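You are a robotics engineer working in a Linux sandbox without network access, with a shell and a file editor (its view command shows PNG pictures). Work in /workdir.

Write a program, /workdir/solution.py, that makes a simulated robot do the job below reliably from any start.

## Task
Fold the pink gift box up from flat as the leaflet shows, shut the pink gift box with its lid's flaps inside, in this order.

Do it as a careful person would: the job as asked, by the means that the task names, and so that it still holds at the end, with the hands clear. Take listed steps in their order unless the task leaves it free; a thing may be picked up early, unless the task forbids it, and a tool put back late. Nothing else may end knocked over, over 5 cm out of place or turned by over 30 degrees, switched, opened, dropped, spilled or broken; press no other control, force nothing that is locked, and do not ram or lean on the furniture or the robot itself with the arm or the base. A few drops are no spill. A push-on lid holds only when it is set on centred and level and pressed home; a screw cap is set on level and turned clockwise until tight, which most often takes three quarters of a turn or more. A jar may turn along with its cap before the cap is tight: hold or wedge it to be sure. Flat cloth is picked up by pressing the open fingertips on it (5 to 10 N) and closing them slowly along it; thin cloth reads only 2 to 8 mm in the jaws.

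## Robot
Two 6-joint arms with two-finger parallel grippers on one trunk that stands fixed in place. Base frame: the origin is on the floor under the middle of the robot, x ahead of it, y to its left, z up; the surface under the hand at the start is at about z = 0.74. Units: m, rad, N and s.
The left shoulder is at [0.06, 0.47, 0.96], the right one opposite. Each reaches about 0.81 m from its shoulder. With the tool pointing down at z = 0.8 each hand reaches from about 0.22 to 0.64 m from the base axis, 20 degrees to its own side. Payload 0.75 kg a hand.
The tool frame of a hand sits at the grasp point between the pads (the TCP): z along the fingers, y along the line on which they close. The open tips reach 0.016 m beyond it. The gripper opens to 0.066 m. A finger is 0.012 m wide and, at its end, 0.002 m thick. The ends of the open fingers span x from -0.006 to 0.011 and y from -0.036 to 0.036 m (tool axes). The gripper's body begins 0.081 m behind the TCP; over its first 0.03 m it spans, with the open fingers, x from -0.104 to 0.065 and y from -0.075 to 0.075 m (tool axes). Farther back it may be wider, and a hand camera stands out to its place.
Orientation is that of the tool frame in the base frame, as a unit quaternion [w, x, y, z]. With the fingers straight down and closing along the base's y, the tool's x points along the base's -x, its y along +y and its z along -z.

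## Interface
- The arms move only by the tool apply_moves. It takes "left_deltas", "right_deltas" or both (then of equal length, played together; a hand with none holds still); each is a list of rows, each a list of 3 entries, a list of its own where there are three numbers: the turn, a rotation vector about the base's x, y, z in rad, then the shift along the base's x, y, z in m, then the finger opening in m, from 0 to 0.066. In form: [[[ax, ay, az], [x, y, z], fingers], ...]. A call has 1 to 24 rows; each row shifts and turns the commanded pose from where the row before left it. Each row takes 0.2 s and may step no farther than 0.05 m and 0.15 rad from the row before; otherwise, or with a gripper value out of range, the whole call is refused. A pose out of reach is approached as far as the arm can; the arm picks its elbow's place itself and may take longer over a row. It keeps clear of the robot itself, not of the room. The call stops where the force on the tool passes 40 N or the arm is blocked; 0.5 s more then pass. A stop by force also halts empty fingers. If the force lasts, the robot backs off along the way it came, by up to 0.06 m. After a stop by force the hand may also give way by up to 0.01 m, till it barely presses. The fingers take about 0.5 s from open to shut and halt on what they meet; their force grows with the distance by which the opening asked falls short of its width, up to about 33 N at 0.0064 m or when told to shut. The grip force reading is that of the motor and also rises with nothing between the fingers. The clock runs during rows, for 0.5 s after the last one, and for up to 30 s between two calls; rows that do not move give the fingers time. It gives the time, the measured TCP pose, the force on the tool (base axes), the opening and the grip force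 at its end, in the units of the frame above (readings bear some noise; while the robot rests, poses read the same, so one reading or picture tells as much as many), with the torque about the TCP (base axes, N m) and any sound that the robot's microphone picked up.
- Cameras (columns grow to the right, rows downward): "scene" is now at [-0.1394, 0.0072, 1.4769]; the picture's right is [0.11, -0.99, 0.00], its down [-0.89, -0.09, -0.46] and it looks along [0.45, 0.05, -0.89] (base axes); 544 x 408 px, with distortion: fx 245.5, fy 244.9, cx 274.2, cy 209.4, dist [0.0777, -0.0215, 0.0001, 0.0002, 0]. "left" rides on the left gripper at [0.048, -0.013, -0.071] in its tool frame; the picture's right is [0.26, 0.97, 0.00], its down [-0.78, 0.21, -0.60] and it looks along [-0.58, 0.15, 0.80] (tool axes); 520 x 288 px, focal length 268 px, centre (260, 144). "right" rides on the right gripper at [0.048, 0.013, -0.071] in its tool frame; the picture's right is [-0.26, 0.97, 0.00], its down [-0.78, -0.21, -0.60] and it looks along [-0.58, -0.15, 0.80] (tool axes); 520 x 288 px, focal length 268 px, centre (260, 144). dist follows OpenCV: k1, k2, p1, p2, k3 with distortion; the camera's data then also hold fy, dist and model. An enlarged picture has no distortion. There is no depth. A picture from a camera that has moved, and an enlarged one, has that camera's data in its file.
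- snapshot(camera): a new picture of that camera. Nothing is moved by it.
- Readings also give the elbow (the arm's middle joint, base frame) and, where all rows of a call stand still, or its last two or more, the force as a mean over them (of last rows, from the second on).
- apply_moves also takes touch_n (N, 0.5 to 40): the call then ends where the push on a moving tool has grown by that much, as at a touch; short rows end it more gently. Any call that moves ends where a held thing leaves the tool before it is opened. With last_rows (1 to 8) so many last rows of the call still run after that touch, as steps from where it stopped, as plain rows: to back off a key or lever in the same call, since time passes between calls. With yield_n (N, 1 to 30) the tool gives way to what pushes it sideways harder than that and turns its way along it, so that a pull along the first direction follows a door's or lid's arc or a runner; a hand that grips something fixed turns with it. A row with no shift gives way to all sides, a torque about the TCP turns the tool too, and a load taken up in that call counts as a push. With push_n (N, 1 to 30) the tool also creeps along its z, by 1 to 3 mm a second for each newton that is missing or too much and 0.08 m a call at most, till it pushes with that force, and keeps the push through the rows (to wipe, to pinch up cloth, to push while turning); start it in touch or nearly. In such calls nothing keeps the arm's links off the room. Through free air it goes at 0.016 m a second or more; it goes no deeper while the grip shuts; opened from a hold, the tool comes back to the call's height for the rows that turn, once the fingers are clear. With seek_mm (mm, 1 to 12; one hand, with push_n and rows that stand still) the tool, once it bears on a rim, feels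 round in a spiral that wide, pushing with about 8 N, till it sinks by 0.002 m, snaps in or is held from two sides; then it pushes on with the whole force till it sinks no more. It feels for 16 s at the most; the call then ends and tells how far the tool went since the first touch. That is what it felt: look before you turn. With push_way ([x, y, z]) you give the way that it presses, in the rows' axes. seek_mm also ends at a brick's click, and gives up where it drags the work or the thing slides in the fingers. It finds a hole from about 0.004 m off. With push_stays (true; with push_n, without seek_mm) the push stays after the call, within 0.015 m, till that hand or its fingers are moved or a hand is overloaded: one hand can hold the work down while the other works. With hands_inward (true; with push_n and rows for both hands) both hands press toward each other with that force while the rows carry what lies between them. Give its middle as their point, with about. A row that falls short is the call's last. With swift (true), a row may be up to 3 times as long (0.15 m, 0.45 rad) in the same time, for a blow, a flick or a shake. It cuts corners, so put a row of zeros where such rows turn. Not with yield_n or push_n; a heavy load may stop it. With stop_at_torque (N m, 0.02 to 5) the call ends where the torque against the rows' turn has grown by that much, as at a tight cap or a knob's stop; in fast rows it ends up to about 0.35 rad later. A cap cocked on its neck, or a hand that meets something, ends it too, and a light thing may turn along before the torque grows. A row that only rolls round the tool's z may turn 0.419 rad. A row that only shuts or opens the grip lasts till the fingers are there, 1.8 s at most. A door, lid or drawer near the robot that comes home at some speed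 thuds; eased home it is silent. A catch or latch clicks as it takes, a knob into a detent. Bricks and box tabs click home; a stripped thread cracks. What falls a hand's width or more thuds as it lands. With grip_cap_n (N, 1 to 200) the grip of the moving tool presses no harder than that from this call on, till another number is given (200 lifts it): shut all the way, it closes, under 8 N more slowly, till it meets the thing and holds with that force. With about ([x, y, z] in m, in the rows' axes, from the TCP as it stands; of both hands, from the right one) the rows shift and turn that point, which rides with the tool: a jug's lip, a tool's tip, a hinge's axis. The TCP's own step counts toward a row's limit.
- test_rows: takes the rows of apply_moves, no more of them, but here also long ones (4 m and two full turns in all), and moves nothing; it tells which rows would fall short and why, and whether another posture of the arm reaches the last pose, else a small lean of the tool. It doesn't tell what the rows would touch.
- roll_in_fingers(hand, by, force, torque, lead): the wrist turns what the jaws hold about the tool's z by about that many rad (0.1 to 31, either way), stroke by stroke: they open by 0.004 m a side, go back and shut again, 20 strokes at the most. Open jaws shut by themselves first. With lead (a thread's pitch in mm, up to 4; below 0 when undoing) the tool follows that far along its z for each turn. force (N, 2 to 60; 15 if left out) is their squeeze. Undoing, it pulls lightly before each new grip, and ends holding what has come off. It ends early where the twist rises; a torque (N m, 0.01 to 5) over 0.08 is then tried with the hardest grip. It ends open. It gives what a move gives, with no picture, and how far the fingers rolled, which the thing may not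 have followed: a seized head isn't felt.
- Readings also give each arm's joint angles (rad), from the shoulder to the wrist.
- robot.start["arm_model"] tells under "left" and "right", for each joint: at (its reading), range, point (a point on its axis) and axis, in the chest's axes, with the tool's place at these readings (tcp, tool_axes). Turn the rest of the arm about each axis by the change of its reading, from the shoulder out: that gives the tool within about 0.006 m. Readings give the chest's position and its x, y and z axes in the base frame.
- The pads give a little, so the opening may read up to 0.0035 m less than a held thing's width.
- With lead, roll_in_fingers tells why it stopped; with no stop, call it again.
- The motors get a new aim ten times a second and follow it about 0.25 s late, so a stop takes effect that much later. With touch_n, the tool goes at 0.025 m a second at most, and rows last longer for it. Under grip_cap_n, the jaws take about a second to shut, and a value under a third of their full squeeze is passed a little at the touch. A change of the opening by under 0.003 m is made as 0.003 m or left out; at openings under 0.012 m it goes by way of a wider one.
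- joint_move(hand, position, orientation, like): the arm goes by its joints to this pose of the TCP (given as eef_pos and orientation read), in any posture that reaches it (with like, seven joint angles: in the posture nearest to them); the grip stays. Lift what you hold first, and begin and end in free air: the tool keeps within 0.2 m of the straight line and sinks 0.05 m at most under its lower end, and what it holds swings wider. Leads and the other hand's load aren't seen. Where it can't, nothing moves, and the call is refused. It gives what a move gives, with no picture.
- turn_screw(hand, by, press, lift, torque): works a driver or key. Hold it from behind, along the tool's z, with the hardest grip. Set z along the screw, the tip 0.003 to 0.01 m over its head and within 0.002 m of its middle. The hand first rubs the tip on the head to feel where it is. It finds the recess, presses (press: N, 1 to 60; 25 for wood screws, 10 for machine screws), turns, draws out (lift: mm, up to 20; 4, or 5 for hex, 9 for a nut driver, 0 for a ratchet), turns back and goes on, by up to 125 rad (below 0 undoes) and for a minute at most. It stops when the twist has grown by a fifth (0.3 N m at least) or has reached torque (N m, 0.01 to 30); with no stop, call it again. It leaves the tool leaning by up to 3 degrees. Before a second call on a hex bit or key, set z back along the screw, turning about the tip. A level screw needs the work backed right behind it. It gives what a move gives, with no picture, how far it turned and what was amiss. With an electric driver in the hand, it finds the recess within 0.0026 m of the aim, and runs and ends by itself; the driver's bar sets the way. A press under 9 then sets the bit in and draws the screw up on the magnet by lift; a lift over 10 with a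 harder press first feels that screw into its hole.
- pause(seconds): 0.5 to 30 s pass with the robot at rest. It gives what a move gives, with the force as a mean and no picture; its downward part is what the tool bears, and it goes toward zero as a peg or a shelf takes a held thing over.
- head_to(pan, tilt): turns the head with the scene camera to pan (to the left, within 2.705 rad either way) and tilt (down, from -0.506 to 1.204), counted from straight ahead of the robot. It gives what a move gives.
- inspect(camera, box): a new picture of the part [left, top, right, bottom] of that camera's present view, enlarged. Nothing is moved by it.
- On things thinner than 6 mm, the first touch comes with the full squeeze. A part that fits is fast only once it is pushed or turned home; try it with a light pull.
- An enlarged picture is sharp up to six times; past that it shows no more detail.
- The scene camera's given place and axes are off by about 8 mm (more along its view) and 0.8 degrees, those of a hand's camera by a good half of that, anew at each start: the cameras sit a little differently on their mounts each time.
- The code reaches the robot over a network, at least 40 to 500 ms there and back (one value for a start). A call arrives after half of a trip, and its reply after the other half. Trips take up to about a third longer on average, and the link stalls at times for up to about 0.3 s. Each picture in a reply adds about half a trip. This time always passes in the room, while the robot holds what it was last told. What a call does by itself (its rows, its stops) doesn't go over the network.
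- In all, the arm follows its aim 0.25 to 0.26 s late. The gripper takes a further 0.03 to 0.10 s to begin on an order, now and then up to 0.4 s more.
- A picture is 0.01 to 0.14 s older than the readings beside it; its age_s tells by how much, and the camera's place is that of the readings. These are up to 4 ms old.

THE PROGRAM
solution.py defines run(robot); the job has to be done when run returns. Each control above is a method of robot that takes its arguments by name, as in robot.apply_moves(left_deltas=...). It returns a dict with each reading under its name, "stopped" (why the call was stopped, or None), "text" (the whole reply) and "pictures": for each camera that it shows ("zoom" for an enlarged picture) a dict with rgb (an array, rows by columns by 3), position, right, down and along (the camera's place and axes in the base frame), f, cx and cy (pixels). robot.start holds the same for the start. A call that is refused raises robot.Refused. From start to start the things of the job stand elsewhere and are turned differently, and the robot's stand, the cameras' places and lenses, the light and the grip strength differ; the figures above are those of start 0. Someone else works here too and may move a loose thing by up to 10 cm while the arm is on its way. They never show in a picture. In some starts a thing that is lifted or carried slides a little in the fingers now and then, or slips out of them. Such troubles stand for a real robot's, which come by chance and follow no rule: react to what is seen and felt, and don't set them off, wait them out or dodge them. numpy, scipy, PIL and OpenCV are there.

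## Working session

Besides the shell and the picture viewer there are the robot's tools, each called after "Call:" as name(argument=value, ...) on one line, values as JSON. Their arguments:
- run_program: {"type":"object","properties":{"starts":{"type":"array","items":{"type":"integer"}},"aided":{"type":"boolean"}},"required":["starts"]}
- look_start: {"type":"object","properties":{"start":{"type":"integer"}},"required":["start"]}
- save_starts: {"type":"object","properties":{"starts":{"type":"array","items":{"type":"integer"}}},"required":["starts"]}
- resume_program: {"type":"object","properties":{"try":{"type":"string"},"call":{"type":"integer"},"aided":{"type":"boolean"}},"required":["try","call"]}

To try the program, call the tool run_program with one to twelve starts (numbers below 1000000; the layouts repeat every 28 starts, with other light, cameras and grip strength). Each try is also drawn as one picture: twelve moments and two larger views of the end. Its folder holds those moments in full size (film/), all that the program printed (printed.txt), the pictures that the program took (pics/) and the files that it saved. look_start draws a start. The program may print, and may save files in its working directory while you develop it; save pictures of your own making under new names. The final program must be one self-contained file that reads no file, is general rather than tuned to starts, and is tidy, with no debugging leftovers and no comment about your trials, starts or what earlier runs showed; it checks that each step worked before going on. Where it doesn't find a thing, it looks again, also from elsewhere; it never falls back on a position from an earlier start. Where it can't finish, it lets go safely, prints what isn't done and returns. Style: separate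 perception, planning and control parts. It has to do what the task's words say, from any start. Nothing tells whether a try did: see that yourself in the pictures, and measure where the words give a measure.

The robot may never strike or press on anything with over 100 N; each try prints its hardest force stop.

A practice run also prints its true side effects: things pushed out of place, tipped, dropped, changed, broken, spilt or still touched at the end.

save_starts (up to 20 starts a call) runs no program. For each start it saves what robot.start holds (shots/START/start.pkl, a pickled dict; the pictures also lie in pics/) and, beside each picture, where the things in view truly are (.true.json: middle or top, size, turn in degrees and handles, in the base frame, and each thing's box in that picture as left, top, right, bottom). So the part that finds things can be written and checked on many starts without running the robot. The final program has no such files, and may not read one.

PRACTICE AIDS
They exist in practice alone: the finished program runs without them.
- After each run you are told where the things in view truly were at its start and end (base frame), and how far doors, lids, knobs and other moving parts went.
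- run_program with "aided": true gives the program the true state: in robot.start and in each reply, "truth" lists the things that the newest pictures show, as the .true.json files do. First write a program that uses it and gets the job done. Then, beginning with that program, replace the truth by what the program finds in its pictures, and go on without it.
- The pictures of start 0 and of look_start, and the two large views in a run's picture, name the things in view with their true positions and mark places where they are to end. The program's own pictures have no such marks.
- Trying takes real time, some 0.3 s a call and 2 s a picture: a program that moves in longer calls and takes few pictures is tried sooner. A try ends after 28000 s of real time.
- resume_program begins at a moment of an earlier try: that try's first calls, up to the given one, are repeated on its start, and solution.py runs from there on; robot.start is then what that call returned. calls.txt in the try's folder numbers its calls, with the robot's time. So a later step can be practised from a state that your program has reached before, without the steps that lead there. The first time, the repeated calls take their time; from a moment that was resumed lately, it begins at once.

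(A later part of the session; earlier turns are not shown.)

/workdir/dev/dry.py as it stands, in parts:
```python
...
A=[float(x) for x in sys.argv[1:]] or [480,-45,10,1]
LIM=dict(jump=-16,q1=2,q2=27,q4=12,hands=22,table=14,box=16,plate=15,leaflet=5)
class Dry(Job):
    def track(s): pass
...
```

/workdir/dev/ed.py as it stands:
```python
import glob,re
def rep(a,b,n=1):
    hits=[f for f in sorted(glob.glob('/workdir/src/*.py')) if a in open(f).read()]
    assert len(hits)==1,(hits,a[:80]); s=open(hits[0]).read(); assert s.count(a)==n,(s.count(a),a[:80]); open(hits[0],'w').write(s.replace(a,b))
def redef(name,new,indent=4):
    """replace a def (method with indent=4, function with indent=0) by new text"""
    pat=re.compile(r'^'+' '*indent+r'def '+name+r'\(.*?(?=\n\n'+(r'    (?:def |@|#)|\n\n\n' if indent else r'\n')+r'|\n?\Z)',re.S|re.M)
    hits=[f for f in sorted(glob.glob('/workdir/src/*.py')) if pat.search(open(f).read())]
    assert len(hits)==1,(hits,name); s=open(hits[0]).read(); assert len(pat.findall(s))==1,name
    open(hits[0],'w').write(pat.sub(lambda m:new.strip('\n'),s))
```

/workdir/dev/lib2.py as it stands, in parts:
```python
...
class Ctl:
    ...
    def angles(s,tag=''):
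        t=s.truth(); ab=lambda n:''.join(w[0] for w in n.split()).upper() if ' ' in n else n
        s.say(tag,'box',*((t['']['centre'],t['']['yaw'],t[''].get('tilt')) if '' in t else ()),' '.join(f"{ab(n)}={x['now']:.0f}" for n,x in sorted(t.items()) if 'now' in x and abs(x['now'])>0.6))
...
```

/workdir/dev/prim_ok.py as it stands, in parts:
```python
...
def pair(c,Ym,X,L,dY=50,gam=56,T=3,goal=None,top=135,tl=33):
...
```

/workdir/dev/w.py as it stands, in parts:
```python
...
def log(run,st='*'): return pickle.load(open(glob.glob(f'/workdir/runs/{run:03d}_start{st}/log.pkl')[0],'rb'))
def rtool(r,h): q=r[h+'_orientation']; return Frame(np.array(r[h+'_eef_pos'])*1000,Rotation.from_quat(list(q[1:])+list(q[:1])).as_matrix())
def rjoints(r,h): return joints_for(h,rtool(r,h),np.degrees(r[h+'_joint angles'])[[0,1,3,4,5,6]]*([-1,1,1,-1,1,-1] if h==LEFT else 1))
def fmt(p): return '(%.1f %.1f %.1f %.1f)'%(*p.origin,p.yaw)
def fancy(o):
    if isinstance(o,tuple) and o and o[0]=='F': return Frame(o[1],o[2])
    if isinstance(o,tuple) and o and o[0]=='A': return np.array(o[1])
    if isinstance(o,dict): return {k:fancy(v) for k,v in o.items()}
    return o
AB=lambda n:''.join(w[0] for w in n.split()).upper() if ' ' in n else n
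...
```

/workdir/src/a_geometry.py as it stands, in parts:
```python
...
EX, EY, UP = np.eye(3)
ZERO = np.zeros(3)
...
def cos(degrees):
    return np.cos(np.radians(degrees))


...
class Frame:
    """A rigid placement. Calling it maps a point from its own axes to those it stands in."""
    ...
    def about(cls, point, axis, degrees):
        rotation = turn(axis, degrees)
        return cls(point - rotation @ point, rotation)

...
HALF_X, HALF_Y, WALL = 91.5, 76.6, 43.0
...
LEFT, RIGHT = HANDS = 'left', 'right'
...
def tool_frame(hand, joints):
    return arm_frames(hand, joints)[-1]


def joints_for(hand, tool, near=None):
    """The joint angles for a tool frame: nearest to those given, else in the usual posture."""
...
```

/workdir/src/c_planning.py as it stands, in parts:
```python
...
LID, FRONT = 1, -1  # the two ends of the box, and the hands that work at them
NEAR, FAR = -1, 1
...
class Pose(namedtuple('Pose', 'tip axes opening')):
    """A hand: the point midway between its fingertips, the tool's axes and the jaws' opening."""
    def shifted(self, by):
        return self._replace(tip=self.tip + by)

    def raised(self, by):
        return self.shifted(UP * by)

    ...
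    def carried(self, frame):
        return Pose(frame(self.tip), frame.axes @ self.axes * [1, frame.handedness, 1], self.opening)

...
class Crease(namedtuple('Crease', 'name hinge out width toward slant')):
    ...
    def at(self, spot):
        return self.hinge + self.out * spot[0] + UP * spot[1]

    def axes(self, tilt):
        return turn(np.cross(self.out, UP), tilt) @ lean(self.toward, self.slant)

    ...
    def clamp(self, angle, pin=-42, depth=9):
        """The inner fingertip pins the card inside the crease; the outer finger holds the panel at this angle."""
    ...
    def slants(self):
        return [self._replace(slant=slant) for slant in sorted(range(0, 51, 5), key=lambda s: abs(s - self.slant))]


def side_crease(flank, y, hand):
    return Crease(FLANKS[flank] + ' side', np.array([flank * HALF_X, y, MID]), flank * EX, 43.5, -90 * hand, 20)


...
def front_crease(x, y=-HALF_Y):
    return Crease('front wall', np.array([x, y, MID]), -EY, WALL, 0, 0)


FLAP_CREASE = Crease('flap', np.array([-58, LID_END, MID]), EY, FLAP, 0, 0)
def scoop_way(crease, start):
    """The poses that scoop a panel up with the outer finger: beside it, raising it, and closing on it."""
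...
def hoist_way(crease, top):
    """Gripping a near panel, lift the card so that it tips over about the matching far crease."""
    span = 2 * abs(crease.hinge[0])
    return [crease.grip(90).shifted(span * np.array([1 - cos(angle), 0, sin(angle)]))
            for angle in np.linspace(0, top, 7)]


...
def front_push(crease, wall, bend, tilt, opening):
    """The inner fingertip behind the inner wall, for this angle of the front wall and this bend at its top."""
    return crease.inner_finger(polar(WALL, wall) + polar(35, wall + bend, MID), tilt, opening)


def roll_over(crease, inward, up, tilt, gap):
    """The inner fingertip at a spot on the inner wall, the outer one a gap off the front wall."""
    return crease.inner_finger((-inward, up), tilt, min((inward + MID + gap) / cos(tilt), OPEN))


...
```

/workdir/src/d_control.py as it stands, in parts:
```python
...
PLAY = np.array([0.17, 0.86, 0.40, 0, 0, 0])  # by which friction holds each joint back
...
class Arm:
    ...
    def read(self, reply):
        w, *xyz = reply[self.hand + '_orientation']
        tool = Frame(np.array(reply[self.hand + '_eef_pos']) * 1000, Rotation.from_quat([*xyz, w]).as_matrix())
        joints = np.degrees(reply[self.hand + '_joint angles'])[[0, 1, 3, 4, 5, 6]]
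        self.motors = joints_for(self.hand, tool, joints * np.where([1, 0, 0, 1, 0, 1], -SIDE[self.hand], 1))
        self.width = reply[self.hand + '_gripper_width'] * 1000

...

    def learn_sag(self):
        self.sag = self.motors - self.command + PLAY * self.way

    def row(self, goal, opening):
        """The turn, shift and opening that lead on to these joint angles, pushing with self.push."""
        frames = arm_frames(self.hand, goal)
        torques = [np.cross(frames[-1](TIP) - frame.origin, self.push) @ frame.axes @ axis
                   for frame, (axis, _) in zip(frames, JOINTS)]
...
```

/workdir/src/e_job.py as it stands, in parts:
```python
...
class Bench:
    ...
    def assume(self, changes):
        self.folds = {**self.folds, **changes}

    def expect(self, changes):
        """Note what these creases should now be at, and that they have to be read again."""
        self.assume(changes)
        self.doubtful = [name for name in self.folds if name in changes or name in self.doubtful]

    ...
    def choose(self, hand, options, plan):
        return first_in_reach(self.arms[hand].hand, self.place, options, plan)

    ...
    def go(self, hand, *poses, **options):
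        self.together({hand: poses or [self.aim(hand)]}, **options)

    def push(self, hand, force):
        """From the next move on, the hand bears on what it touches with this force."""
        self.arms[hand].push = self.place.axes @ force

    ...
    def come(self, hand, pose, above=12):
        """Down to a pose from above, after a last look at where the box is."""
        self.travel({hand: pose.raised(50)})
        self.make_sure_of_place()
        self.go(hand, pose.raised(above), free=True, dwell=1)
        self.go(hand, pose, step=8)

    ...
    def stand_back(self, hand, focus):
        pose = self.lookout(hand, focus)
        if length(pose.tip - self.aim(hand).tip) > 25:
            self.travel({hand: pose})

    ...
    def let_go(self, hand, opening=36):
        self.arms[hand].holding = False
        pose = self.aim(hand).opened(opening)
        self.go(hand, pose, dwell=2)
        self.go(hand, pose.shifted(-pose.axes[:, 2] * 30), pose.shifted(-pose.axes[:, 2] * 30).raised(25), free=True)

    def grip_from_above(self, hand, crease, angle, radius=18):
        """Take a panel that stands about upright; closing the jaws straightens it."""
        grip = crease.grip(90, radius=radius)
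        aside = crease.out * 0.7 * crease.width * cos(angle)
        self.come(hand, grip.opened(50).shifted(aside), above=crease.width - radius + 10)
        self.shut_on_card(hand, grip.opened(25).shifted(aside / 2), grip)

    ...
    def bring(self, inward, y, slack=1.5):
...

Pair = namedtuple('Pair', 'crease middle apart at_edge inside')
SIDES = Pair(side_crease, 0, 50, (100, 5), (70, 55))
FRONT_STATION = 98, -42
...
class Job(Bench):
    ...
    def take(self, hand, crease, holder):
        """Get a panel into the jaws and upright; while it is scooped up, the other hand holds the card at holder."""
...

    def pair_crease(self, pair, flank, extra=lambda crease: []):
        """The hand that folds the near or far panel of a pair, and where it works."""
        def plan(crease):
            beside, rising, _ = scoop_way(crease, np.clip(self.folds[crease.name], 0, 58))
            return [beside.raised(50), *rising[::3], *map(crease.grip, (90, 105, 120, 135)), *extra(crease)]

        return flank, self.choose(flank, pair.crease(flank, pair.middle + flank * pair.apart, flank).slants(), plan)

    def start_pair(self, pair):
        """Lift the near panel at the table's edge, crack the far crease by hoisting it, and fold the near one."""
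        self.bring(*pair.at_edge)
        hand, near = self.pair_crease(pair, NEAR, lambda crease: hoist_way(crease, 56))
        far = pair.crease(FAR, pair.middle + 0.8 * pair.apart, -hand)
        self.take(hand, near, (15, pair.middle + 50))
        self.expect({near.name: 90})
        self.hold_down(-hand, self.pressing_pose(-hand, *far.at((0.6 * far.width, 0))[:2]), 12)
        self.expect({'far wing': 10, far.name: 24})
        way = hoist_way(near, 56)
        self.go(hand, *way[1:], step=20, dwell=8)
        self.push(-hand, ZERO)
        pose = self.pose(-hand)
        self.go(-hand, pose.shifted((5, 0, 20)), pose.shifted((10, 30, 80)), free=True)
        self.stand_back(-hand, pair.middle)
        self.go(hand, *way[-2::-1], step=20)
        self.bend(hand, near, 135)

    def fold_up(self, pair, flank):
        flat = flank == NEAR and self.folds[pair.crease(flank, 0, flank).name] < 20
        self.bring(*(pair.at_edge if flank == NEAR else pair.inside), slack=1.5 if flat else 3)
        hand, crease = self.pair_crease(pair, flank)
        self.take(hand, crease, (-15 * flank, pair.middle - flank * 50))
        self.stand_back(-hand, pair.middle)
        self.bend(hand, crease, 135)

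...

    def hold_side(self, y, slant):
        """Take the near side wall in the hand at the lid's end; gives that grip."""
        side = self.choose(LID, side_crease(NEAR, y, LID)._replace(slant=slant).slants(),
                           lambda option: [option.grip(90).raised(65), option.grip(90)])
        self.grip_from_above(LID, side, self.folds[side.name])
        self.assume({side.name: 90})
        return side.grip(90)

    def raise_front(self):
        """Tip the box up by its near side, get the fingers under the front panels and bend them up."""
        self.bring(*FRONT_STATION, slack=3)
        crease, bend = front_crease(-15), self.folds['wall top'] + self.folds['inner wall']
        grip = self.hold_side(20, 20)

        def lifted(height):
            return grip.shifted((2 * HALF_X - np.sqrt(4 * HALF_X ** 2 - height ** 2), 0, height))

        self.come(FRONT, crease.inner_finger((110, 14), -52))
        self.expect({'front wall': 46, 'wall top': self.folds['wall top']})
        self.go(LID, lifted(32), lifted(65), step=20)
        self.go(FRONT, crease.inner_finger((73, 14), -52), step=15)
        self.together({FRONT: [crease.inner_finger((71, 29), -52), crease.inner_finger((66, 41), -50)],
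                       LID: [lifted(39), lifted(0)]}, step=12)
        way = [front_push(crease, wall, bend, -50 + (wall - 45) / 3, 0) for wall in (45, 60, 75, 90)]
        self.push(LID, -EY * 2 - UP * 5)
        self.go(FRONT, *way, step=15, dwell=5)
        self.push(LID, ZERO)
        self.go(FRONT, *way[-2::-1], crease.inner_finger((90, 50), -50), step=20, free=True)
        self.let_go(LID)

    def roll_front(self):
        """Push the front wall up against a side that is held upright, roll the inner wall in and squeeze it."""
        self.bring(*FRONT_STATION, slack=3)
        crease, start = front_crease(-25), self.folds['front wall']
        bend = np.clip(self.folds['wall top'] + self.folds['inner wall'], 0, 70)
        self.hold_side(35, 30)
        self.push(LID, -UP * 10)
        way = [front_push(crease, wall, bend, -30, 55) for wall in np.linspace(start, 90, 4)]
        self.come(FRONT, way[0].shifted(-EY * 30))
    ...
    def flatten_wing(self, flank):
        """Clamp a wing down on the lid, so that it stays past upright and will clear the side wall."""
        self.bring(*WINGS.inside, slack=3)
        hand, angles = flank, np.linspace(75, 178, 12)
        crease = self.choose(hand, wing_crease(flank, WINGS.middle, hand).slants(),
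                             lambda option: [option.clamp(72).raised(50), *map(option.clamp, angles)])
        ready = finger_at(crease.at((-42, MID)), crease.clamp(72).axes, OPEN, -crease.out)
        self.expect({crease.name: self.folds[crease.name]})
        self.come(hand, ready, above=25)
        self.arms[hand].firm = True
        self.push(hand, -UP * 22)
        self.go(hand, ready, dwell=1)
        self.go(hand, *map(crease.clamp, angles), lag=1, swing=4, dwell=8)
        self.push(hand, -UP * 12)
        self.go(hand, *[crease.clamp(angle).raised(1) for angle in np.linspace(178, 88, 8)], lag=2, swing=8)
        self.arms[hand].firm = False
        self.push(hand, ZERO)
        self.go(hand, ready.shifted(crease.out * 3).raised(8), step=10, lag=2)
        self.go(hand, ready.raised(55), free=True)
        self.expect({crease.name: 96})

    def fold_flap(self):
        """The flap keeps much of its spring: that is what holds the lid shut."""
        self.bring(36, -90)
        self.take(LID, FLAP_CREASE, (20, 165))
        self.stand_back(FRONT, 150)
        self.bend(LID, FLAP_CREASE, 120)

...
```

```bash
cd /workdir; cat > /tmp/e.py <<'EOF'
exec(open('/workdir/dev/ed.py').read())
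redef('hold_side','''
    def hold_side(self, flank, y):
        """Hold a side wall upright with the hand at the lid's end; gives that grip."""
        side = self.choose(LID, side_crease(flank, y, LID)._replace(slant=30).slants(),
                           lambda option: [option.grip(90).raised(65), option.grip(90)])
        self.grip_from_above(LID, side, self.folds[side.name])
        self.assume({side.name: 90})
        return side.grip(90)
''')
rep("self.hold_side(20, 20)","self.hold_side(NEAR, 20)")
redef('roll_front','''
    def bend_front_over(self, crease):
        """Push the front wall up against a side that is held upright, and bend its top over the ears."""
        start = self.folds['front wall']
        bend = np.clip(self.folds['wall top'] + self.folds['inner wall'], 0, 70)
        self.hold_side(NEAR, 33)
        self.push(LID, -UP * 10)
        way = [front_push(crease, wall, bend, -30, 55) for wall in np.linspace(start, 90, 4)]
        self.come(FRONT, way[0].shifted(-EY * 30))
        self.expect({'front wall': 90, 'wall top': 82 - self.folds['inner wall']})
        self.push(LID, -EY * 3 - UP * 10)
        self.push(FRONT, EY * 1.5)
        self.go(FRONT, *way, step=12)
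        self.push(FRONT, EY * 2 - UP * 3)
        self.go(FRONT, *[front_push(crease, 90, angle, -27, 55) for angle in np.linspace(bend, 78, 4)[1:]], step=8)
        self.push(LID, ZERO)
        self.push(FRONT, -EY * 2 - UP * 3)
        self.go(FRONT, front_push(crease, 89, 80, -27, 55), dwell=2)
        self.assume({'far side': 85, 'near front ear': 90, 'far front ear': 90})
        self.let_go(LID)

    def roll_front(self):
        """Roll the inner wall down over the ears and squeeze it to the front wall.

        The ear of a side that leans out is pushed askew by the wall's top; righting that side frees it.
        """
        self.bring(*FRONT_STATION, slack=3)
        crease = front_crease(-25)
        self.bend_front_over(crease)
        grip = self.hold_side(FAR, 33)
        self.push(LID, -EX * 2)
        self.go(LID, grip.carried(Frame.about(EX * HALF_X, -EY, 5)), dwell=2)
        self.push(LID, ZERO)
        self.track()
        self.assume({'wall top': 77, 'inner wall': 103})
        self.motion.heard = ''
        self.push(FRONT, -UP * 6)
        for spot in ((37, 33, -22, 6), (32, 22, -16, 2)):
            self.go(FRONT, roll_over(crease, *spot), step=4, swing=2.5, lag=1, dwell=1)
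        self.push(FRONT, -UP * 3)
        self.go(FRONT, *[roll_over(crease, *spot) for spot in ((26, 15, -9, 0), (18, 11, -4, 0))],
                step=3, swing=2.5, lag=1, dwell=1)
        self.push(FRONT, ZERO)
        middle = crease.at((-3.4, 11))
        self.go(FRONT, Pose(middle, crease.axes(-4), 0), dwell=3)
        for tilt in (-16, 6, -16, 6, -16):
            if self.arms[FRONT].width < 11:
                break
            self.go(FRONT, Pose(middle, crease.axes(tilt), 0).raised(3), swing=2.5, dwell=1)
        self.go(FRONT, Pose(middle, crease.axes(0), 0), swing=2.5, dwell=1)
        self.let_go(FRONT, 30)
        self.let_go(LID)
''')
EOF
python3 /tmp/e.py; python3 dev/dry.py; dev/mk from=62:1:289 watch=rolling,tabs,setting,back\ wall,shutting
```

```text
rolling the front wall in | box=2@travel:145/come:149/bend_front_over:406[lfinger]
raising the far wing | hands=18@shut_on_card:177/take:300/fold_up:345[d405,cam,1/9]
raising the back wall | hands=19@travel:145/come:149/gfa:192[d405,d405,11/14]
Done: the box is folded up and its lid is shut.
calls 383 t 798
```

Call:
resume_program(try="062_start1", call=289, aided=true)

```text
start 1: the program ran to its end; ended at 888 s after 295 calls; force stops 1, the hardest at 40 N; side effects: none; picture: runs/063_start1/film.png
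truly, at the start (base frame, m): pink gift box middle [0.488, -0.023, 0.741], turned 11.0 degrees; pink gift box left front ear middle [0.396, -0.143, 0.741], turned to -0.0 degrees (shut 90.0, open 0.0); pink gift box inner wall middle [0.516, -0.167, 0.741], turned to 0.0 degrees (shut 90.0, open 0.0); pink gift box wall top middle [0.512, -0.143, 0.741], turned to -0.0 degrees (shut 90.0, open 0.0); pink gift box left side middle [0.377, -0.044, 0.741], turned to 0.0 degrees (shut 90.0, open 0.0); pink gift box front wall middle [0.507, -0.119, 0.741], turned to -0.0 degrees (shut 90.0, open 0.0); pink gift box left lid wing middle [0.35, 0.148, 0.741], turned to 0.0 degrees (shut 90.0, open 0.0); pink gift box left back ear middle [0.359, 0.052, 0.741], turned to 0.0 degrees (shut 90.0, open 0.0); pink gift box lid middle [0.452, 0.165, 0.741], turned to 0.0 degrees (shut 90.0, open 0.0); pink gift box back wall middle [0.47, 0.074, 0.741], turned to -0.0 degrees (shut 90.0, open 0.0); pink gift box lid flap middle [0.435, 0.252, 0.741], turned to 0.0 degrees (shut 90.0, open 0.0); pink gift box right front ear middle [0.618, -0.099, 0.741], turned to -0.0 degrees (shut 90.0, open 0.0); pink gift box right lid wing middle [0.553, 0.188, 0.741], turned to 0.0 degrees (shut 90.0, open 0.0); pink gift box right back ear middle [0.58, 0.095, 0.741], turned to 0.0 degrees (shut 90.0, open 0.0); pink gift box right side middle [0.599, -0.001, 0.741], turned to 0.0 degrees (shut 90.0, open 0.0)
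truly, at the end (base frame, m): pink gift box middle [0.375, 0.066, 0.741], turned -3.0 degrees; pink gift box wall top middle [0.371, -0.007, 0.784], turned to 92.6 degrees (shut 90.0, open 0.0); pink gift box front wall middle [0.371, -0.01, 0.763], turned to 89.3 degrees (shut 90.0, open 0.0); pink gift box back wall middle [0.379, 0.144, 0.763], turned to 87.1 degrees (shut 90.0, open 0.0); pink gift box inner wall middle [0.371, -0.003, 0.763], turned to 86.4 degrees (shut 90.0, open 0.0); pink gift box lid flap middle [0.372, 0.001, 0.767], turned to 86.4 degrees (shut 90.0, open 0.0); pink gift box left back ear middle [0.312, 0.143, 0.763], turned to 89.3 degrees (shut 90.0, open 0.0); pink gift box left front ear middle [0.307, -0.003, 0.763], turned to 89.5 degrees (shut 90.0, open 0.0); pink gift box lid middle [0.375, 0.074, 0.784], turned to 93.0 degrees (shut 90.0, open 0.0); pink gift box left lid wing middle [0.291, 0.075, 0.768], turned to 99.1 degrees (shut 90.0, open 0.0); pink gift box right lid wing middle [0.46, 0.066, 0.768], turned to 99.3 degrees (shut 90.0, open 0.0); pink gift box right side middle [0.467, 0.062, 0.763], turned to 89.4 degrees (shut 90.0, open 0.0); pink gift box left side middle [0.283, 0.071, 0.763], turned to 89.4 degrees (shut 90.0, open 0.0); blue vent cap middle [0.495, 0.56, 0.748], turned -90.0 degrees; refill bottle middle [0.585, 0.56, 0.767], turned -90.0 degrees; leaflet middle [0.741, 0.013, 0.873], turned -90.0 degrees
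truly, parts that move: pink gift box left front ear turns from 90 (shut) to 0 (open) degrees: -0 at the start, -0 to 112.8 on the way, 89.5 at the end; pink gift box inner wall turns from 90 (shut) to 0 (open) degrees: 0 at the start, 0 to 110.9 on the way, 86.4 at the end; pink gift box wall top turns from 90 (shut) to 0 (open) degrees: -0 at the start, -0 to 98.7 on the way, 92.6 at the end; pink gift box left side turns from 90 (shut) to 0 (open) degrees: 0 at the start, 0 to 90.6 on the way, 89.4 at the end; pink gift box front wall turns from 90 (shut) to 0 (open) degrees: -0 at the start, -0 to 91.7 on the way, 89.3 at the end; pink gift box left lid wing turns from 90 (shut) to 0 (open) degrees: 0 at the start, 0 to 172 on the way, 99.1 at the end; pink gift box left back ear turns from 90 (shut) to 0 (open) degrees: 0 at the start, 0 to 90.1 on the way, 89.3 at the end; pink gift box lid turns from 90 (shut) to 0 (open) degrees: 0 at the start, -1.8 to 93 on the way, 93 at the end
While setting the near wing: a move was stopped in row 12 (right hand): the force on the tool passed its limit at 40 N.
Done: the box is folded up and its lid is shut.
```

```bash
cd /workdir; dev/o
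```

```text
#### runs/063_start1
289 == rolling the front wall in t=0
295   . shut_o 422 -47 2 NBE=83 NS=90 NFE=86 FW=40 FBE=82 FS=71 FFE=82 FW=11 L[-93 31 21]e[-2 -2 1]w2
301   . bend_f 421 -46 2 NBE=83 NS=90 NFE=90 FW=91 FBE=82 WT=6 IW=4 FS=70 FFE=91 FW=11 L[-94 33 21]e[-3 -2 1]w2 F[-24 -97 65]e[ 1 -0 -0]w55
303   . bend_f 421 -45 2 NBE=83 NS=89 NFE=113 FW=92 FBE=82 WT=67 IW=12 FS=80 FFE=118 FW=11 L[-94 33 21]e[-3 -1 1]w2 F[-22 -70 40]e[ 3 -3 -0]w55
305   . bend_f 422 -45 2 NBE=83 NS=90 NFE=105 FW=91 FBE=82 WT=69 IW=12 FS=82 FFE=119 FW=11 L[-93 34 21]e[-2 -0 2]w2 F[-21 -70 39]e[ 4 -2 -1]w56
314   . shut_o 422 -46 2 NBE=83 NS=86 NFE=98 FW=90 FBE=82 WT=74 IW=11 FS=90 FFE=90 FW=10 L[91 31 23]e[-1 -2 4]w2 F[-22 -73 38]e[ 3 -4 -2]w55
316   . roll_f 421 -46 2 NBE=83 NS=86 NFE=98 FW=90 FBE=82 WT=75 IW=11 FS=92 FFE=90 FW=10 L[89 33 23]e[-1 -0 4]w2 F[-22 -73 37]e[ 3 -4 -3]w55
319   . roll_f 421 -48 1 NBE=83 NS=91 NFE=93 FW=91 FBE=82 WT=99 IW=17 FS=92 FFE=90 FW=10 L[91 29 28]e[-1 -4 8]w2 F[-26 -61 23]e[-1 1 -3]w48
321   . roll_f 422 -48 2 NBE=83 NS=91 NFE=91 FW=91 FBE=82 WT=99 IW=37 FS=92 FFE=90 FW=10 L[91 28 29]e[-1 -5 9]w2 F[-26 -63 15]e[-1 -0 -4]w37
323   . roll_f 423 -46 1 NBE=83 NS=90 NFE=90 FW=90 FBE=82 WT=98 IW=57 FS=92 FFE=90 FW=10 L[94 30 29]e[ 2 -3 10]w2 F[-25 -65 12]e[0 3 1]w24
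325   . roll_f 422 -49 1 NBE=83 NS=90 NFE=90 FW=88 FBE=82 WT=96 IW=62 FS=92 FFE=90 FW=10 L[91 27 30]e[-1 -5 10]w2 F[-26 -70 13]e[-1 3 0]w23
327   . roll_f 422 -50 2 NBE=82 NS=89 NFE=90 FW=89 FBE=82 WT=75 IW=95 FS=92 FFE=90 FW=10 L[92 27 31]e[-0 -6 11]w2 F[-26 -74 14]e[-1 -1 -1]w15
329   . roll_f 425 -47 1 NBE=82 NS=88 NFE=91 FW=91 FBE=82 WT=69 IW=107 FS=92 FFE=90 FW=10 L[94 29 32]e[ 2 -4 12]w2 F[-23 -74 16]e[ 2 -1 1]w12
331   . roll_f 422 -50 2 NBE=82 NS=88 NFE=90 FW=90 FBE=82 WT=69 IW=111 FS=92 FFE=90 FW=10 L[92 24 37]e[ 0 -9 18]w2 F[-25 -77 13]e[-0 -4 -3]w10
333   . roll_f 426 -46 1 NBE=82 NS=89 NFE=90 FW=90 FBE=82 WT=79 IW=101 FS=92 FFE=90 FW=10 L[96 27 37]e[ 4 -6 18]w2 F[-22 -74 13]e[ 3 -1 1]w9
342  seen 426 -46 0.9   NBE=82 NS=89 NFE=90 FW=89 FBE=82 WT=79 IW=100 FS=91 FFE=90 FW=10
342 == pressing the tabs home t=496
347 !! heard: click, click
349   . press_ 426 -46 1 WT=91 IW=88 F[ -2 -56 43]e[-2 -1 -2]w0
354  seen 423 -49 1.3   WT=91 IW=88(saw 92)
354 == raising the wings t=519
361  track 405 -197 -0.6 tilt 1 ERR 3 -0 0.3
397  seen 409 -201 0.3   NW=73 FW=26
397 == raising the far wing t=584
431  seen 390 -160 -0.6   FW=71
431 == setting the near wing t=638
437   . flatte 390 -158 -1 F[-76 204 19]e[-0 1 3]w64
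440   . flatte 390 -159 -0 NW=172 F[-57 204 10]e[-5 1 6]w14
441 !! stopped in row 12 (right hand): the force on the tool passed its limit at 40 N 
441 MISHAP a move was stopped in row 12 (right hand): the force on the tool passed its limit at 40 N
442   . 390 -158 -1 NW=100 F[-68 205 21]e[0 0 0]w47
449  seen 390 -158 -0.6   NW=100
449 == setting the far wing t=663
455   . flatte 390 -158 -1 L[ 74 202 17]e[-2 -1 2]w64
458   . flatte 387 -155 -1 FW=172 L[ 48 206  8]e[-3 3 5]w13
460   . flatte 387 -156 -1 FW=100 L[ 63 204 18]e[-6 1 2]w52
462   . flatte 387 -156 -1 FW=100 L[ 79 204 23]e[ 0 1 -0]w66
467  seen 387 -156 -0.6   FW=100
467 == raising the lid's flap t=687
501  seen 396 -83 7.2   flap=60
501 == raising the back wall t=741
507   . shut_o 394 -83 8 L[-94 25 18]e[-2 5 -2]w2
509  track 376 79 0.0 tilt 3 ERR 4 0 -0.2
521   . shut_o 376 83 0 L[-30 -70 15]e[-5 3 -2]w8
524   . raise_ 388 172 5 NBE=89 BW=79 FBE=89 lid=11
526   . raise_ 375 81 0 BW=33 lid=4 L[-29 -72 17]e[-4 2 -1]w8
536  seen 376 81 0.0   BW=33 lid=4
536 == shutting the lid t=798
547   . swing_ 375 81 0 NBE=88 BW=75 FBE=88 lid=8 IW=87 L[ 3 107 61]e[ 3 1 -6]w66 F[ 1 -55 47]e[1 0 4]w0
549   . swing_ 375 81 0 NBE=90 BW=91 FBE=90 WT=92 lid=28 IW=87 L[ 6 69 51]e[ 6 2 -8]w66 F[ 1 -56 47]e[ 1 -0 4]w0
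551   . swing_ 376 81 -0 NBE=90 BW=91 FBE=90 WT=92 lid=63 IW=87 L[15 53 50]e[15 1 2]w66 F[ 1 -55 46]e[1 1 3]w0
553   . swing_ 376 81 -0 NBE=90 BW=91 FBE=90 WT=93 lid=64 IW=86 L[15 54 50]e[15 1 2]w66 F[ 1 -55 46]e[1 0 3]w0
559  seen 375 77 -0.9   NBE=90(saw 84) BW=91 FBE=90(saw 83) WT=93(saw 87) lid=63 IW=86(saw 92)
565   . tuck_f 376 72 -1 lid=66 flap=63 L[14 58 50]e[14 1 1]w66 F[ -1 -60 94]e[-1 -2 2]w44
567   . tuck_f 374 77 -2 lid=66 flap=82 L[12 52 51]e[12 -5 3]w66 F[ -6 -51 94]e[-6 1 5]w35
569   . tuck_f 374 74 -3 BW=88 lid=67 flap=105 L[13 50 52]e[13 -6 4]w66 F[ -6 -48 93]e[-6 -1 6]w30
571   . tuck_f 373 74 -3 lid=79 flap=99 L[12 49 53]e[12 -8 5]w66 F[ -7 -59 61]e[-7 -5 3]w30
573   . tuck_f 375 67 -3 BW=86 lid=84 flap=90 L[10 59 40]e[10 2 -8]w66 F[ -3 -70 66]e[-3 2 5]w52
575   . tuck_f 375 66 -3 BW=87 lid=93 flap=87 L[ 9 59 40]e[ 9 2 -8]w66 F[ -4 -73 46]e[-4 0 4]w52
578   . tuck_f 375 66 -3 BW=87 lid=93 flap=86 L[ 27 120 120]e[18 1 -0]w66 F[ -3 -72 62]e[-3 1 1]w52
584  seen 375 66 -2.8   NBE=89(saw 84) BW=87 FBE=89(saw 83) WT=93(saw 87) lid=93 IW=86(saw 92) flap=86
584 == end t=887
584 end t=887
```

View /workdir/runs/063_start1/film.png

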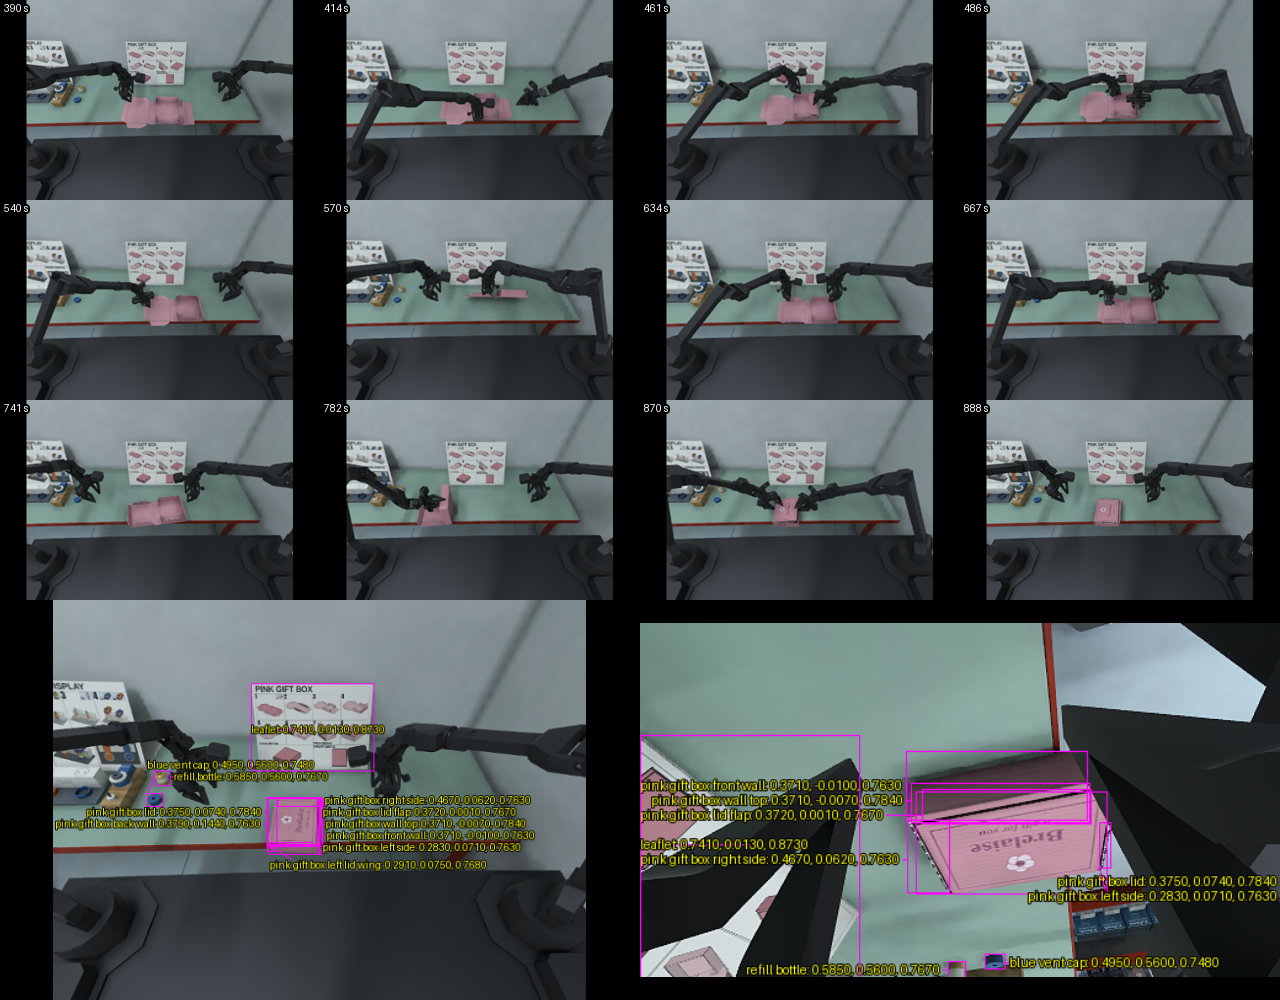

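```bash
cd /workdir; cat > dev/tr.py <<'EOF'
"""tr RUN START FROM TO : true place at each picture"""
exec(open('/workdir/dev/w.py').read())
r,st,a,b=map(int,sys.argv[1:5]); last={}
for e in log(r,st):
    if a<=e['n']<=b:
        if e.get('true'):
            (x,y,yaw,t),f=e['true']; print(e['n'],e['cam'][0],'%.0f %.0f %.1f'%(x,y,yaw),t or '',*['%s=%.0f'%(AB(n),v) for n,v in f.items() if last and abs(v-last.get(n,0))>3],end=' | '); last=f
        elif len(sys.argv)>5 and 'left_eef_pos' in e['r']: print('\n',e['n'],*['%s%s w%.0f F%s'%(h[0],(np.array(e['r'][h+'_eef_pos'])*1000-[0,0,740]).round(),e['r'][h+'_gripper_width']*1000,np.round(e['r'][h+'_wrist_force'])) for h in HANDS if h[0] in sys.argv[5]],end=' ')
EOF
python3 dev/tr.py 63 1 467 501 l; echo; for s in "98, 78" "98, 50" "98, 20"; do sed -i "s/self.bring([0-9]*, [0-9]*, slack=3)/self.bring($s, slack=3)/" src/e_job.py; echo $s; python3 dev/dry.py | tail -n +3; done
```

```text
467 r 387 -156 -0.6  | 
 468 l[387. 256. 175.] w66 F[ 6. -3. -2.] 469 s 387 -156 -0.6  | 
 470 l[387. 256. 176.] w66 F[ 6. -4. -2.] 
 471 l[387. 256. 176.] w66 F[ 6. -3. -1.] 
 472 l[387. 256. 176.] w66 F[ 6. -3. -2.] 
 473 l[387. 256. 176.] w66 F[ 5. -3. -2.] 474 s 355 -90 -0.3  | 
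 475 l[387. 256. 176.] w66 F[ 5. -4. -3.] 
 476 l[386. 256. 176.] w66 F[ 5. -2. -2.] 
 477 l[386. 256. 176.] w66 F[ 4. -3. -1.] 478 s 355 -90 -0.3  | 
 479 l[386. 257. 176.] w66 F[ 4. -1. -1.] 480 s 355 -90 -0.3  | 
 481 l[386. 257. 176.] w66 F[ 3. -1. -2.] 
 482 l[386. 257. 176.] w66 F[ 3. -2. -1.] 
 483 l[386. 257. 177.] w66 F[ 2. -2. -1.] 
 484 l[296. 193.  92.] w66 F[0. 1. 4.] 485 s 355 -89 -0.6  | 
 486 l[303. 194.  20.] w66 F[ 1. -1.  4.] 
 487 l[304. 184.   8.] w66 F[-4.  5.  9.] 
 488 l[304. 174.  10.] w66 F[-6.  6.  4.] 
 489 l[303. 142.  45.] w66 F[-3.  5. -8.] 
 490 l[301. 166.  37.] w2 F[ 5. -7. -0.] 
 491 l[301. 158.  36.] w2 F[-0.  5.  8.] 
 492 l[301. 158.  36.] w2 F[-0.  4.  8.] 
 493 l[301. 157.  36.] w2 F[-1.  5.  9.] 
 494 l[279. 143.  19.] w2 F[-3.  7.  6.] 
 495 l[307. 177.  35.] w2 F[ 6. -6.  1.] 
 496 l[308. 178.  36.] w36 F[ 5. -6. -5.] 
 497 l[311. 178.  93.] w36 F[-0. -1. -5.] 
 498 l[386. 344. 169.] w66 F[ 2. -1. -6.] 499 s 396 -83 7.2  flap=60 | 500 l 396 -83 7.2  | 501 r 396 -83 7.2  | 
98, 78
raising the back wall | hands=19@travel:145/come:149/gfa:192[d405,d405,11/14]
While shutting the lid: a pose is out of reach.
['work:613', 'shut_lid:562', 'tuck_flap:540', 'come:149', 'travel:145'] {'left': array([-29.,  33., 105., -62.,  38.,  20.]), 'right': array([ 41.,  18.,  96.,   9.,  59., -53.])}
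98, 50
While looking at the box: a pose is out of reach.
['work:613', 'survey:91', 'stand_back:174', 'travel:144', 'together:125'] {'left': array([-56.,  65.,  27.,   0.,  89., -56.]), 'right': array([ 20.,   4., 116.,  11.,  57., -76.])}
98, 20
While raising the back wall: a pose is out of reach.
['work:613', 'raise_back:504', 'grip_from_above:192', 'come:149', 'travel:145'] {'left': array([-13.,   2., 119., -12.,  57.,  83.]), 'right': array([ 15.,   3., 118.,  12.,  57., -81.])}
```

```bash
cd /workdir; sed -i "s/self.bring(98, 20, slack=3)/self.bring(62, 78, slack=3)/" src/e_job.py; python3 - <<'EOF'
exec(open('/workdir/dev/w.py').read())
for e in log(63,1):
    if 488<=e['n']<=497 and 'left_eef_pos' in e['r']:
        r=e['r']; print(e['n'],r['t'],rjoints(r,LEFT),rtool(r,LEFT).axes[:,2].round(2)*100,r['stopped'],r['left_finger_force'],(np.array(r['right_eef_pos'])*1000).round())
EOF
ls runs/063_start1/film | tr '\n' ' '
```

```text
488 718.0 [-44.8  26.5 124.6 -38.8  17.9  -6.4] [  4. -31. -95.] None 0.2 [377.  70. 758.]
489 720.2 [-47.8  23.1 119.6 -29.2  24.6 -19.5] [  3. -33. -94.] None 0.3 [380.  67. 760.]
490 722.6 [-46.   22.6 122.5 -26.9  24.4 -19.3] [  2. -29. -96.] None 26.8 [373.  71. 760.]
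491 723.9 [-50.4  26.8 112.2  -5.8  38.6 -42.5] [  -2.   -8. -100.] None 26.9 [373.  72. 758.]
492 725.3 [-50.7  26.9 111.8  -5.3  39.1 -43.2] [  -2.   -7. -100.] None 26.9 [370.  76. 825.]
493 729.1 [-50.7  26.9 111.8  -5.3  39.1 -43.1] [  -2.   -7. -100.] None 26.8 [ 381. -160.  911.]
494 732.4 [-60.1  44.2  86.6   8.1  75.  -56.1] [-10.  44. -89.] None 27.4 [ 380. -160.  912.]
495 735.2 [-43.   21.9 125.9 -40.   20.9  -3.2] [  4. -35. -94.] None 26.4 [ 380. -160.  912.]
496 736.5 [-42.7  21.7 126.3 -41.5  20.3  -2.4] [  5. -36. -93.] None 0.0 [ 380. -161.  912.]
497 737.5 [-41.4  12.6 125.3 -32.9  29.1 -11.1] [  4. -39. -92.] None 0.1 [ 380. -161.  912.]
00_390s.png 01_414s.png 02_461s.png 03_486s.png 04_540s.png 05_570s.png 06_634s.png 07_667s.png 08_741s.png 09_782s.png 10_870s.png 11_888s.png 
```

```bash
cd /workdir; python3 - <<'EOF'
exec(open('/workdir/dev/w.py').read())
L=log(63,1); e=[e for e in L if e['n']==485][0]; ck=fancy([e for e in L if e['n']==467][0]['check']); off=ck['arms']['left']['offsets']; pl=Frame(*e['belief'][:2]); print(fmt(pl),off)
for n,a in ((491,90),(494,120),(495,70)):
    p=FLAP_CREASE.grip(a).raised(2).carried(pl); q=joints_for(LEFT,p.tool)-off; r=[e for e in L if e['n']==n][0]['r']
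    print(n,q,rjoints(r,LEFT)-q,tool_frame(LEFT,q).origin,rtool(r,LEFT).origin,r['left_wrist_force'],r['left_moment'])
EOF
```

```text
(352.5 -88.9 739.3 -0.1) [ 0.9 -0.1  0.3 -1.1  2.2 -1. ]
491 [-52.1  26.  113.1   1.1  38.5 -50.1] [ 1.7  0.8 -1.  -6.9  0.1  7.6] [301.  164.  777.1] [301.4 157.8 775.8] [-0.1, 4.7, 7.9] [-0.29, -0.17, 0.18]
494 [-61.   43.   87.1  16.   74.6 -65.9] [ 0.9  1.2 -0.4 -7.9  0.4  9.8] [300.  146.7 769.5] [279.4 142.7 759. ] [-3.4, 6.6, 6.2] [-0.3, -0.29, 0.02]
495 [-43.1  21.4 126.8 -39.4  20.8  -4.8] [ 0.2  0.5 -0.9 -0.7  0.1  1.5] [302.6 180.8 774.9] [306.9 177.2 775.4] [5.5, -5.5, 0.6] [0.06, 0.29, -0.2]
```

```bash
cd /workdir; cat > /tmp/e.py <<'EOF'
exec(open('/workdir/dev/ed.py').read())
redef('learn_sag','''
    def learn_sag(self):
        """Near a straight wrist the two rolls can't be told apart, so the forearm's is given little of it."""
        self.sag = self.motors - self.command + PLAY * self.way
        excess = self.sag[3] - np.clip(self.sag[3], -0.6, 0.6)
        self.sag += excess * np.array([0, 0, 0, -1, 0, cos(self.motors[4])])
''')
redef('slants','''
    def slants(self, choices=range(0, 51, 5)):
        return [self._replace(slant=slant) for slant in sorted(choices, key=lambda slant: abs(slant - self.slant))]
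''')
redef('pair_crease','''
    def best_slant(self, hand, options, extra=lambda crease: []):
        """Of these ways to work at a crease, one in which the arm can scoop the panel up and bend it."""
        def plan(crease):
            beside, rising, _ = scoop_way(crease, np.clip(self.folds[crease.name], 0, 58))
            return [beside.raised(50), *rising[::3], *map(crease.grip, (90, 105, 120, 135)), *extra(crease)]

        return self.choose(hand, options, plan)
''')
rep("hand, near = self.pair_crease(pair, NEAR, lambda crease: hoist_way(crease, 56))","hand = FRONT\n        near = self.best_slant(hand, pair.spot(NEAR).slants(), lambda crease: hoist_way(crease, 56))")
rep("""        flat = flank == NEAR and self.folds[pair.crease(flank, 0, flank).name] < 20
""","""        hand, crease = flank, pair.spot(flank)
        flat = flank == NEAR and self.folds[crease.name] < 20
""")
rep("hand, crease = self.pair_crease(pair, flank)","crease = self.best_slant(hand, crease.slants())")
rep("""Pair = namedtuple('Pair', 'crease middle apart at_edge inside')
""",'''class Pair(namedtuple('Pair', 'crease middle apart at_edge inside')):
    """A near and a far panel, and the two places for the box at which they are folded."""

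    def spot(self, flank):
        """The near panel is folded by the hand at the front, the far one by that at the lid's end."""
        return self.crease(flank, self.middle + flank * self.apart, flank)


''')
rep("""        self.take(LID, FLAP_CREASE, (20, 165))
        self.stand_back(FRONT, 150)
        self.bend(LID, FLAP_CREASE, 120)""","""        crease = self.best_slant(LID, FLAP_CREASE.slants(range(-20, 1, 5)))
        self.take(LID, crease, (20, 165))
        self.stand_back(FRONT, 150)
        self.bend(LID, crease, 120)""")
rep("self.push(hand, -UP * 22)","self.push(hand, -UP * 18)")
rep("""        self.push(hand, -UP * 12)
        self.go(hand, *[crease.clamp(angle).raised(1) for angle in np.linspace(178, 88, 8)]""","""        self.push(hand, -UP * 6)
        self.go(hand, *[crease.clamp(angle).raised(1) for angle in np.linspace(angles[-1], 88, 8)]""")
rep("np.linspace(75, 178, 12)","np.linspace(75, 175, 12)")
rep("""        self.bring(62, 78, slack=3)
        self.swing""","""        self.bring(98, 78, slack=3)
        self.swing""")
EOF
python3 /tmp/e.py; sed -i 's/LIM=dict(jump=-16,q1=2,q2=27,q4=12/LIM=dict(jump=-16,q1=2,q2=27,q4=17/' dev/dry.py; for s in "98, 50" "98, 20" "98, -10"; do sed -i "/def shut_lid/,/swing_lid/s/self.bring([0-9]*, [-0-9]*, slack=3)/self.bring($s, slack=3)/" src/e_job.py; echo $s; python3 dev/dry.py | cut -c1-250; done
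```

```text
98, 50
rolling the front wall in | box=2@travel:145/come:149/bend_front_over:415[lfinger]
raising the wings | q4=15@come:152/take:301/start_pair:336
raising the far wing | hands=18@shut_on_card:177/take:307/fold_up:354[d405,cam,1/9]
raising the back wall | hands=19@travel:145/come:149/gfa:192[d405,d405,11/14]
shutting the lid | box=15@come:152/gfa:192/carry:264[lcam]
Done: the box is folded up and its lid is shut.
calls 392 t 813
98, 20
rolling the front wall in | box=2@travel:145/come:149/bend_front_over:415[lfinger]
raising the wings | q4=15@come:152/take:301/start_pair:336
raising the far wing | hands=18@shut_on_card:177/take:307/fold_up:354[d405,cam,1/9]
raising the back wall | hands=19@travel:145/come:149/gfa:192[d405,d405,11/14]
shutting the lid | box=15@come:152/gfa:192/carry:264[lcam]
Done: the box is folded up and its lid is shut.
calls 392 t 813
98, -10
rolling the front wall in | box=2@travel:145/come:149/bend_front_over:415[lfinger]
raising the wings | q4=15@come:152/take:301/start_pair:336
raising the far wing | hands=18@shut_on_card:177/take:307/fold_up:354[d405,cam,1/9]
raising the back wall | hands=19@travel:145/come:149/gfa:192[d405,d405,11/14]
shutting the lid | box=15@come:152/gfa:192/carry:264[lcam]
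Done: the box is folded up and its lid is shut.
calls 392 t 814
```

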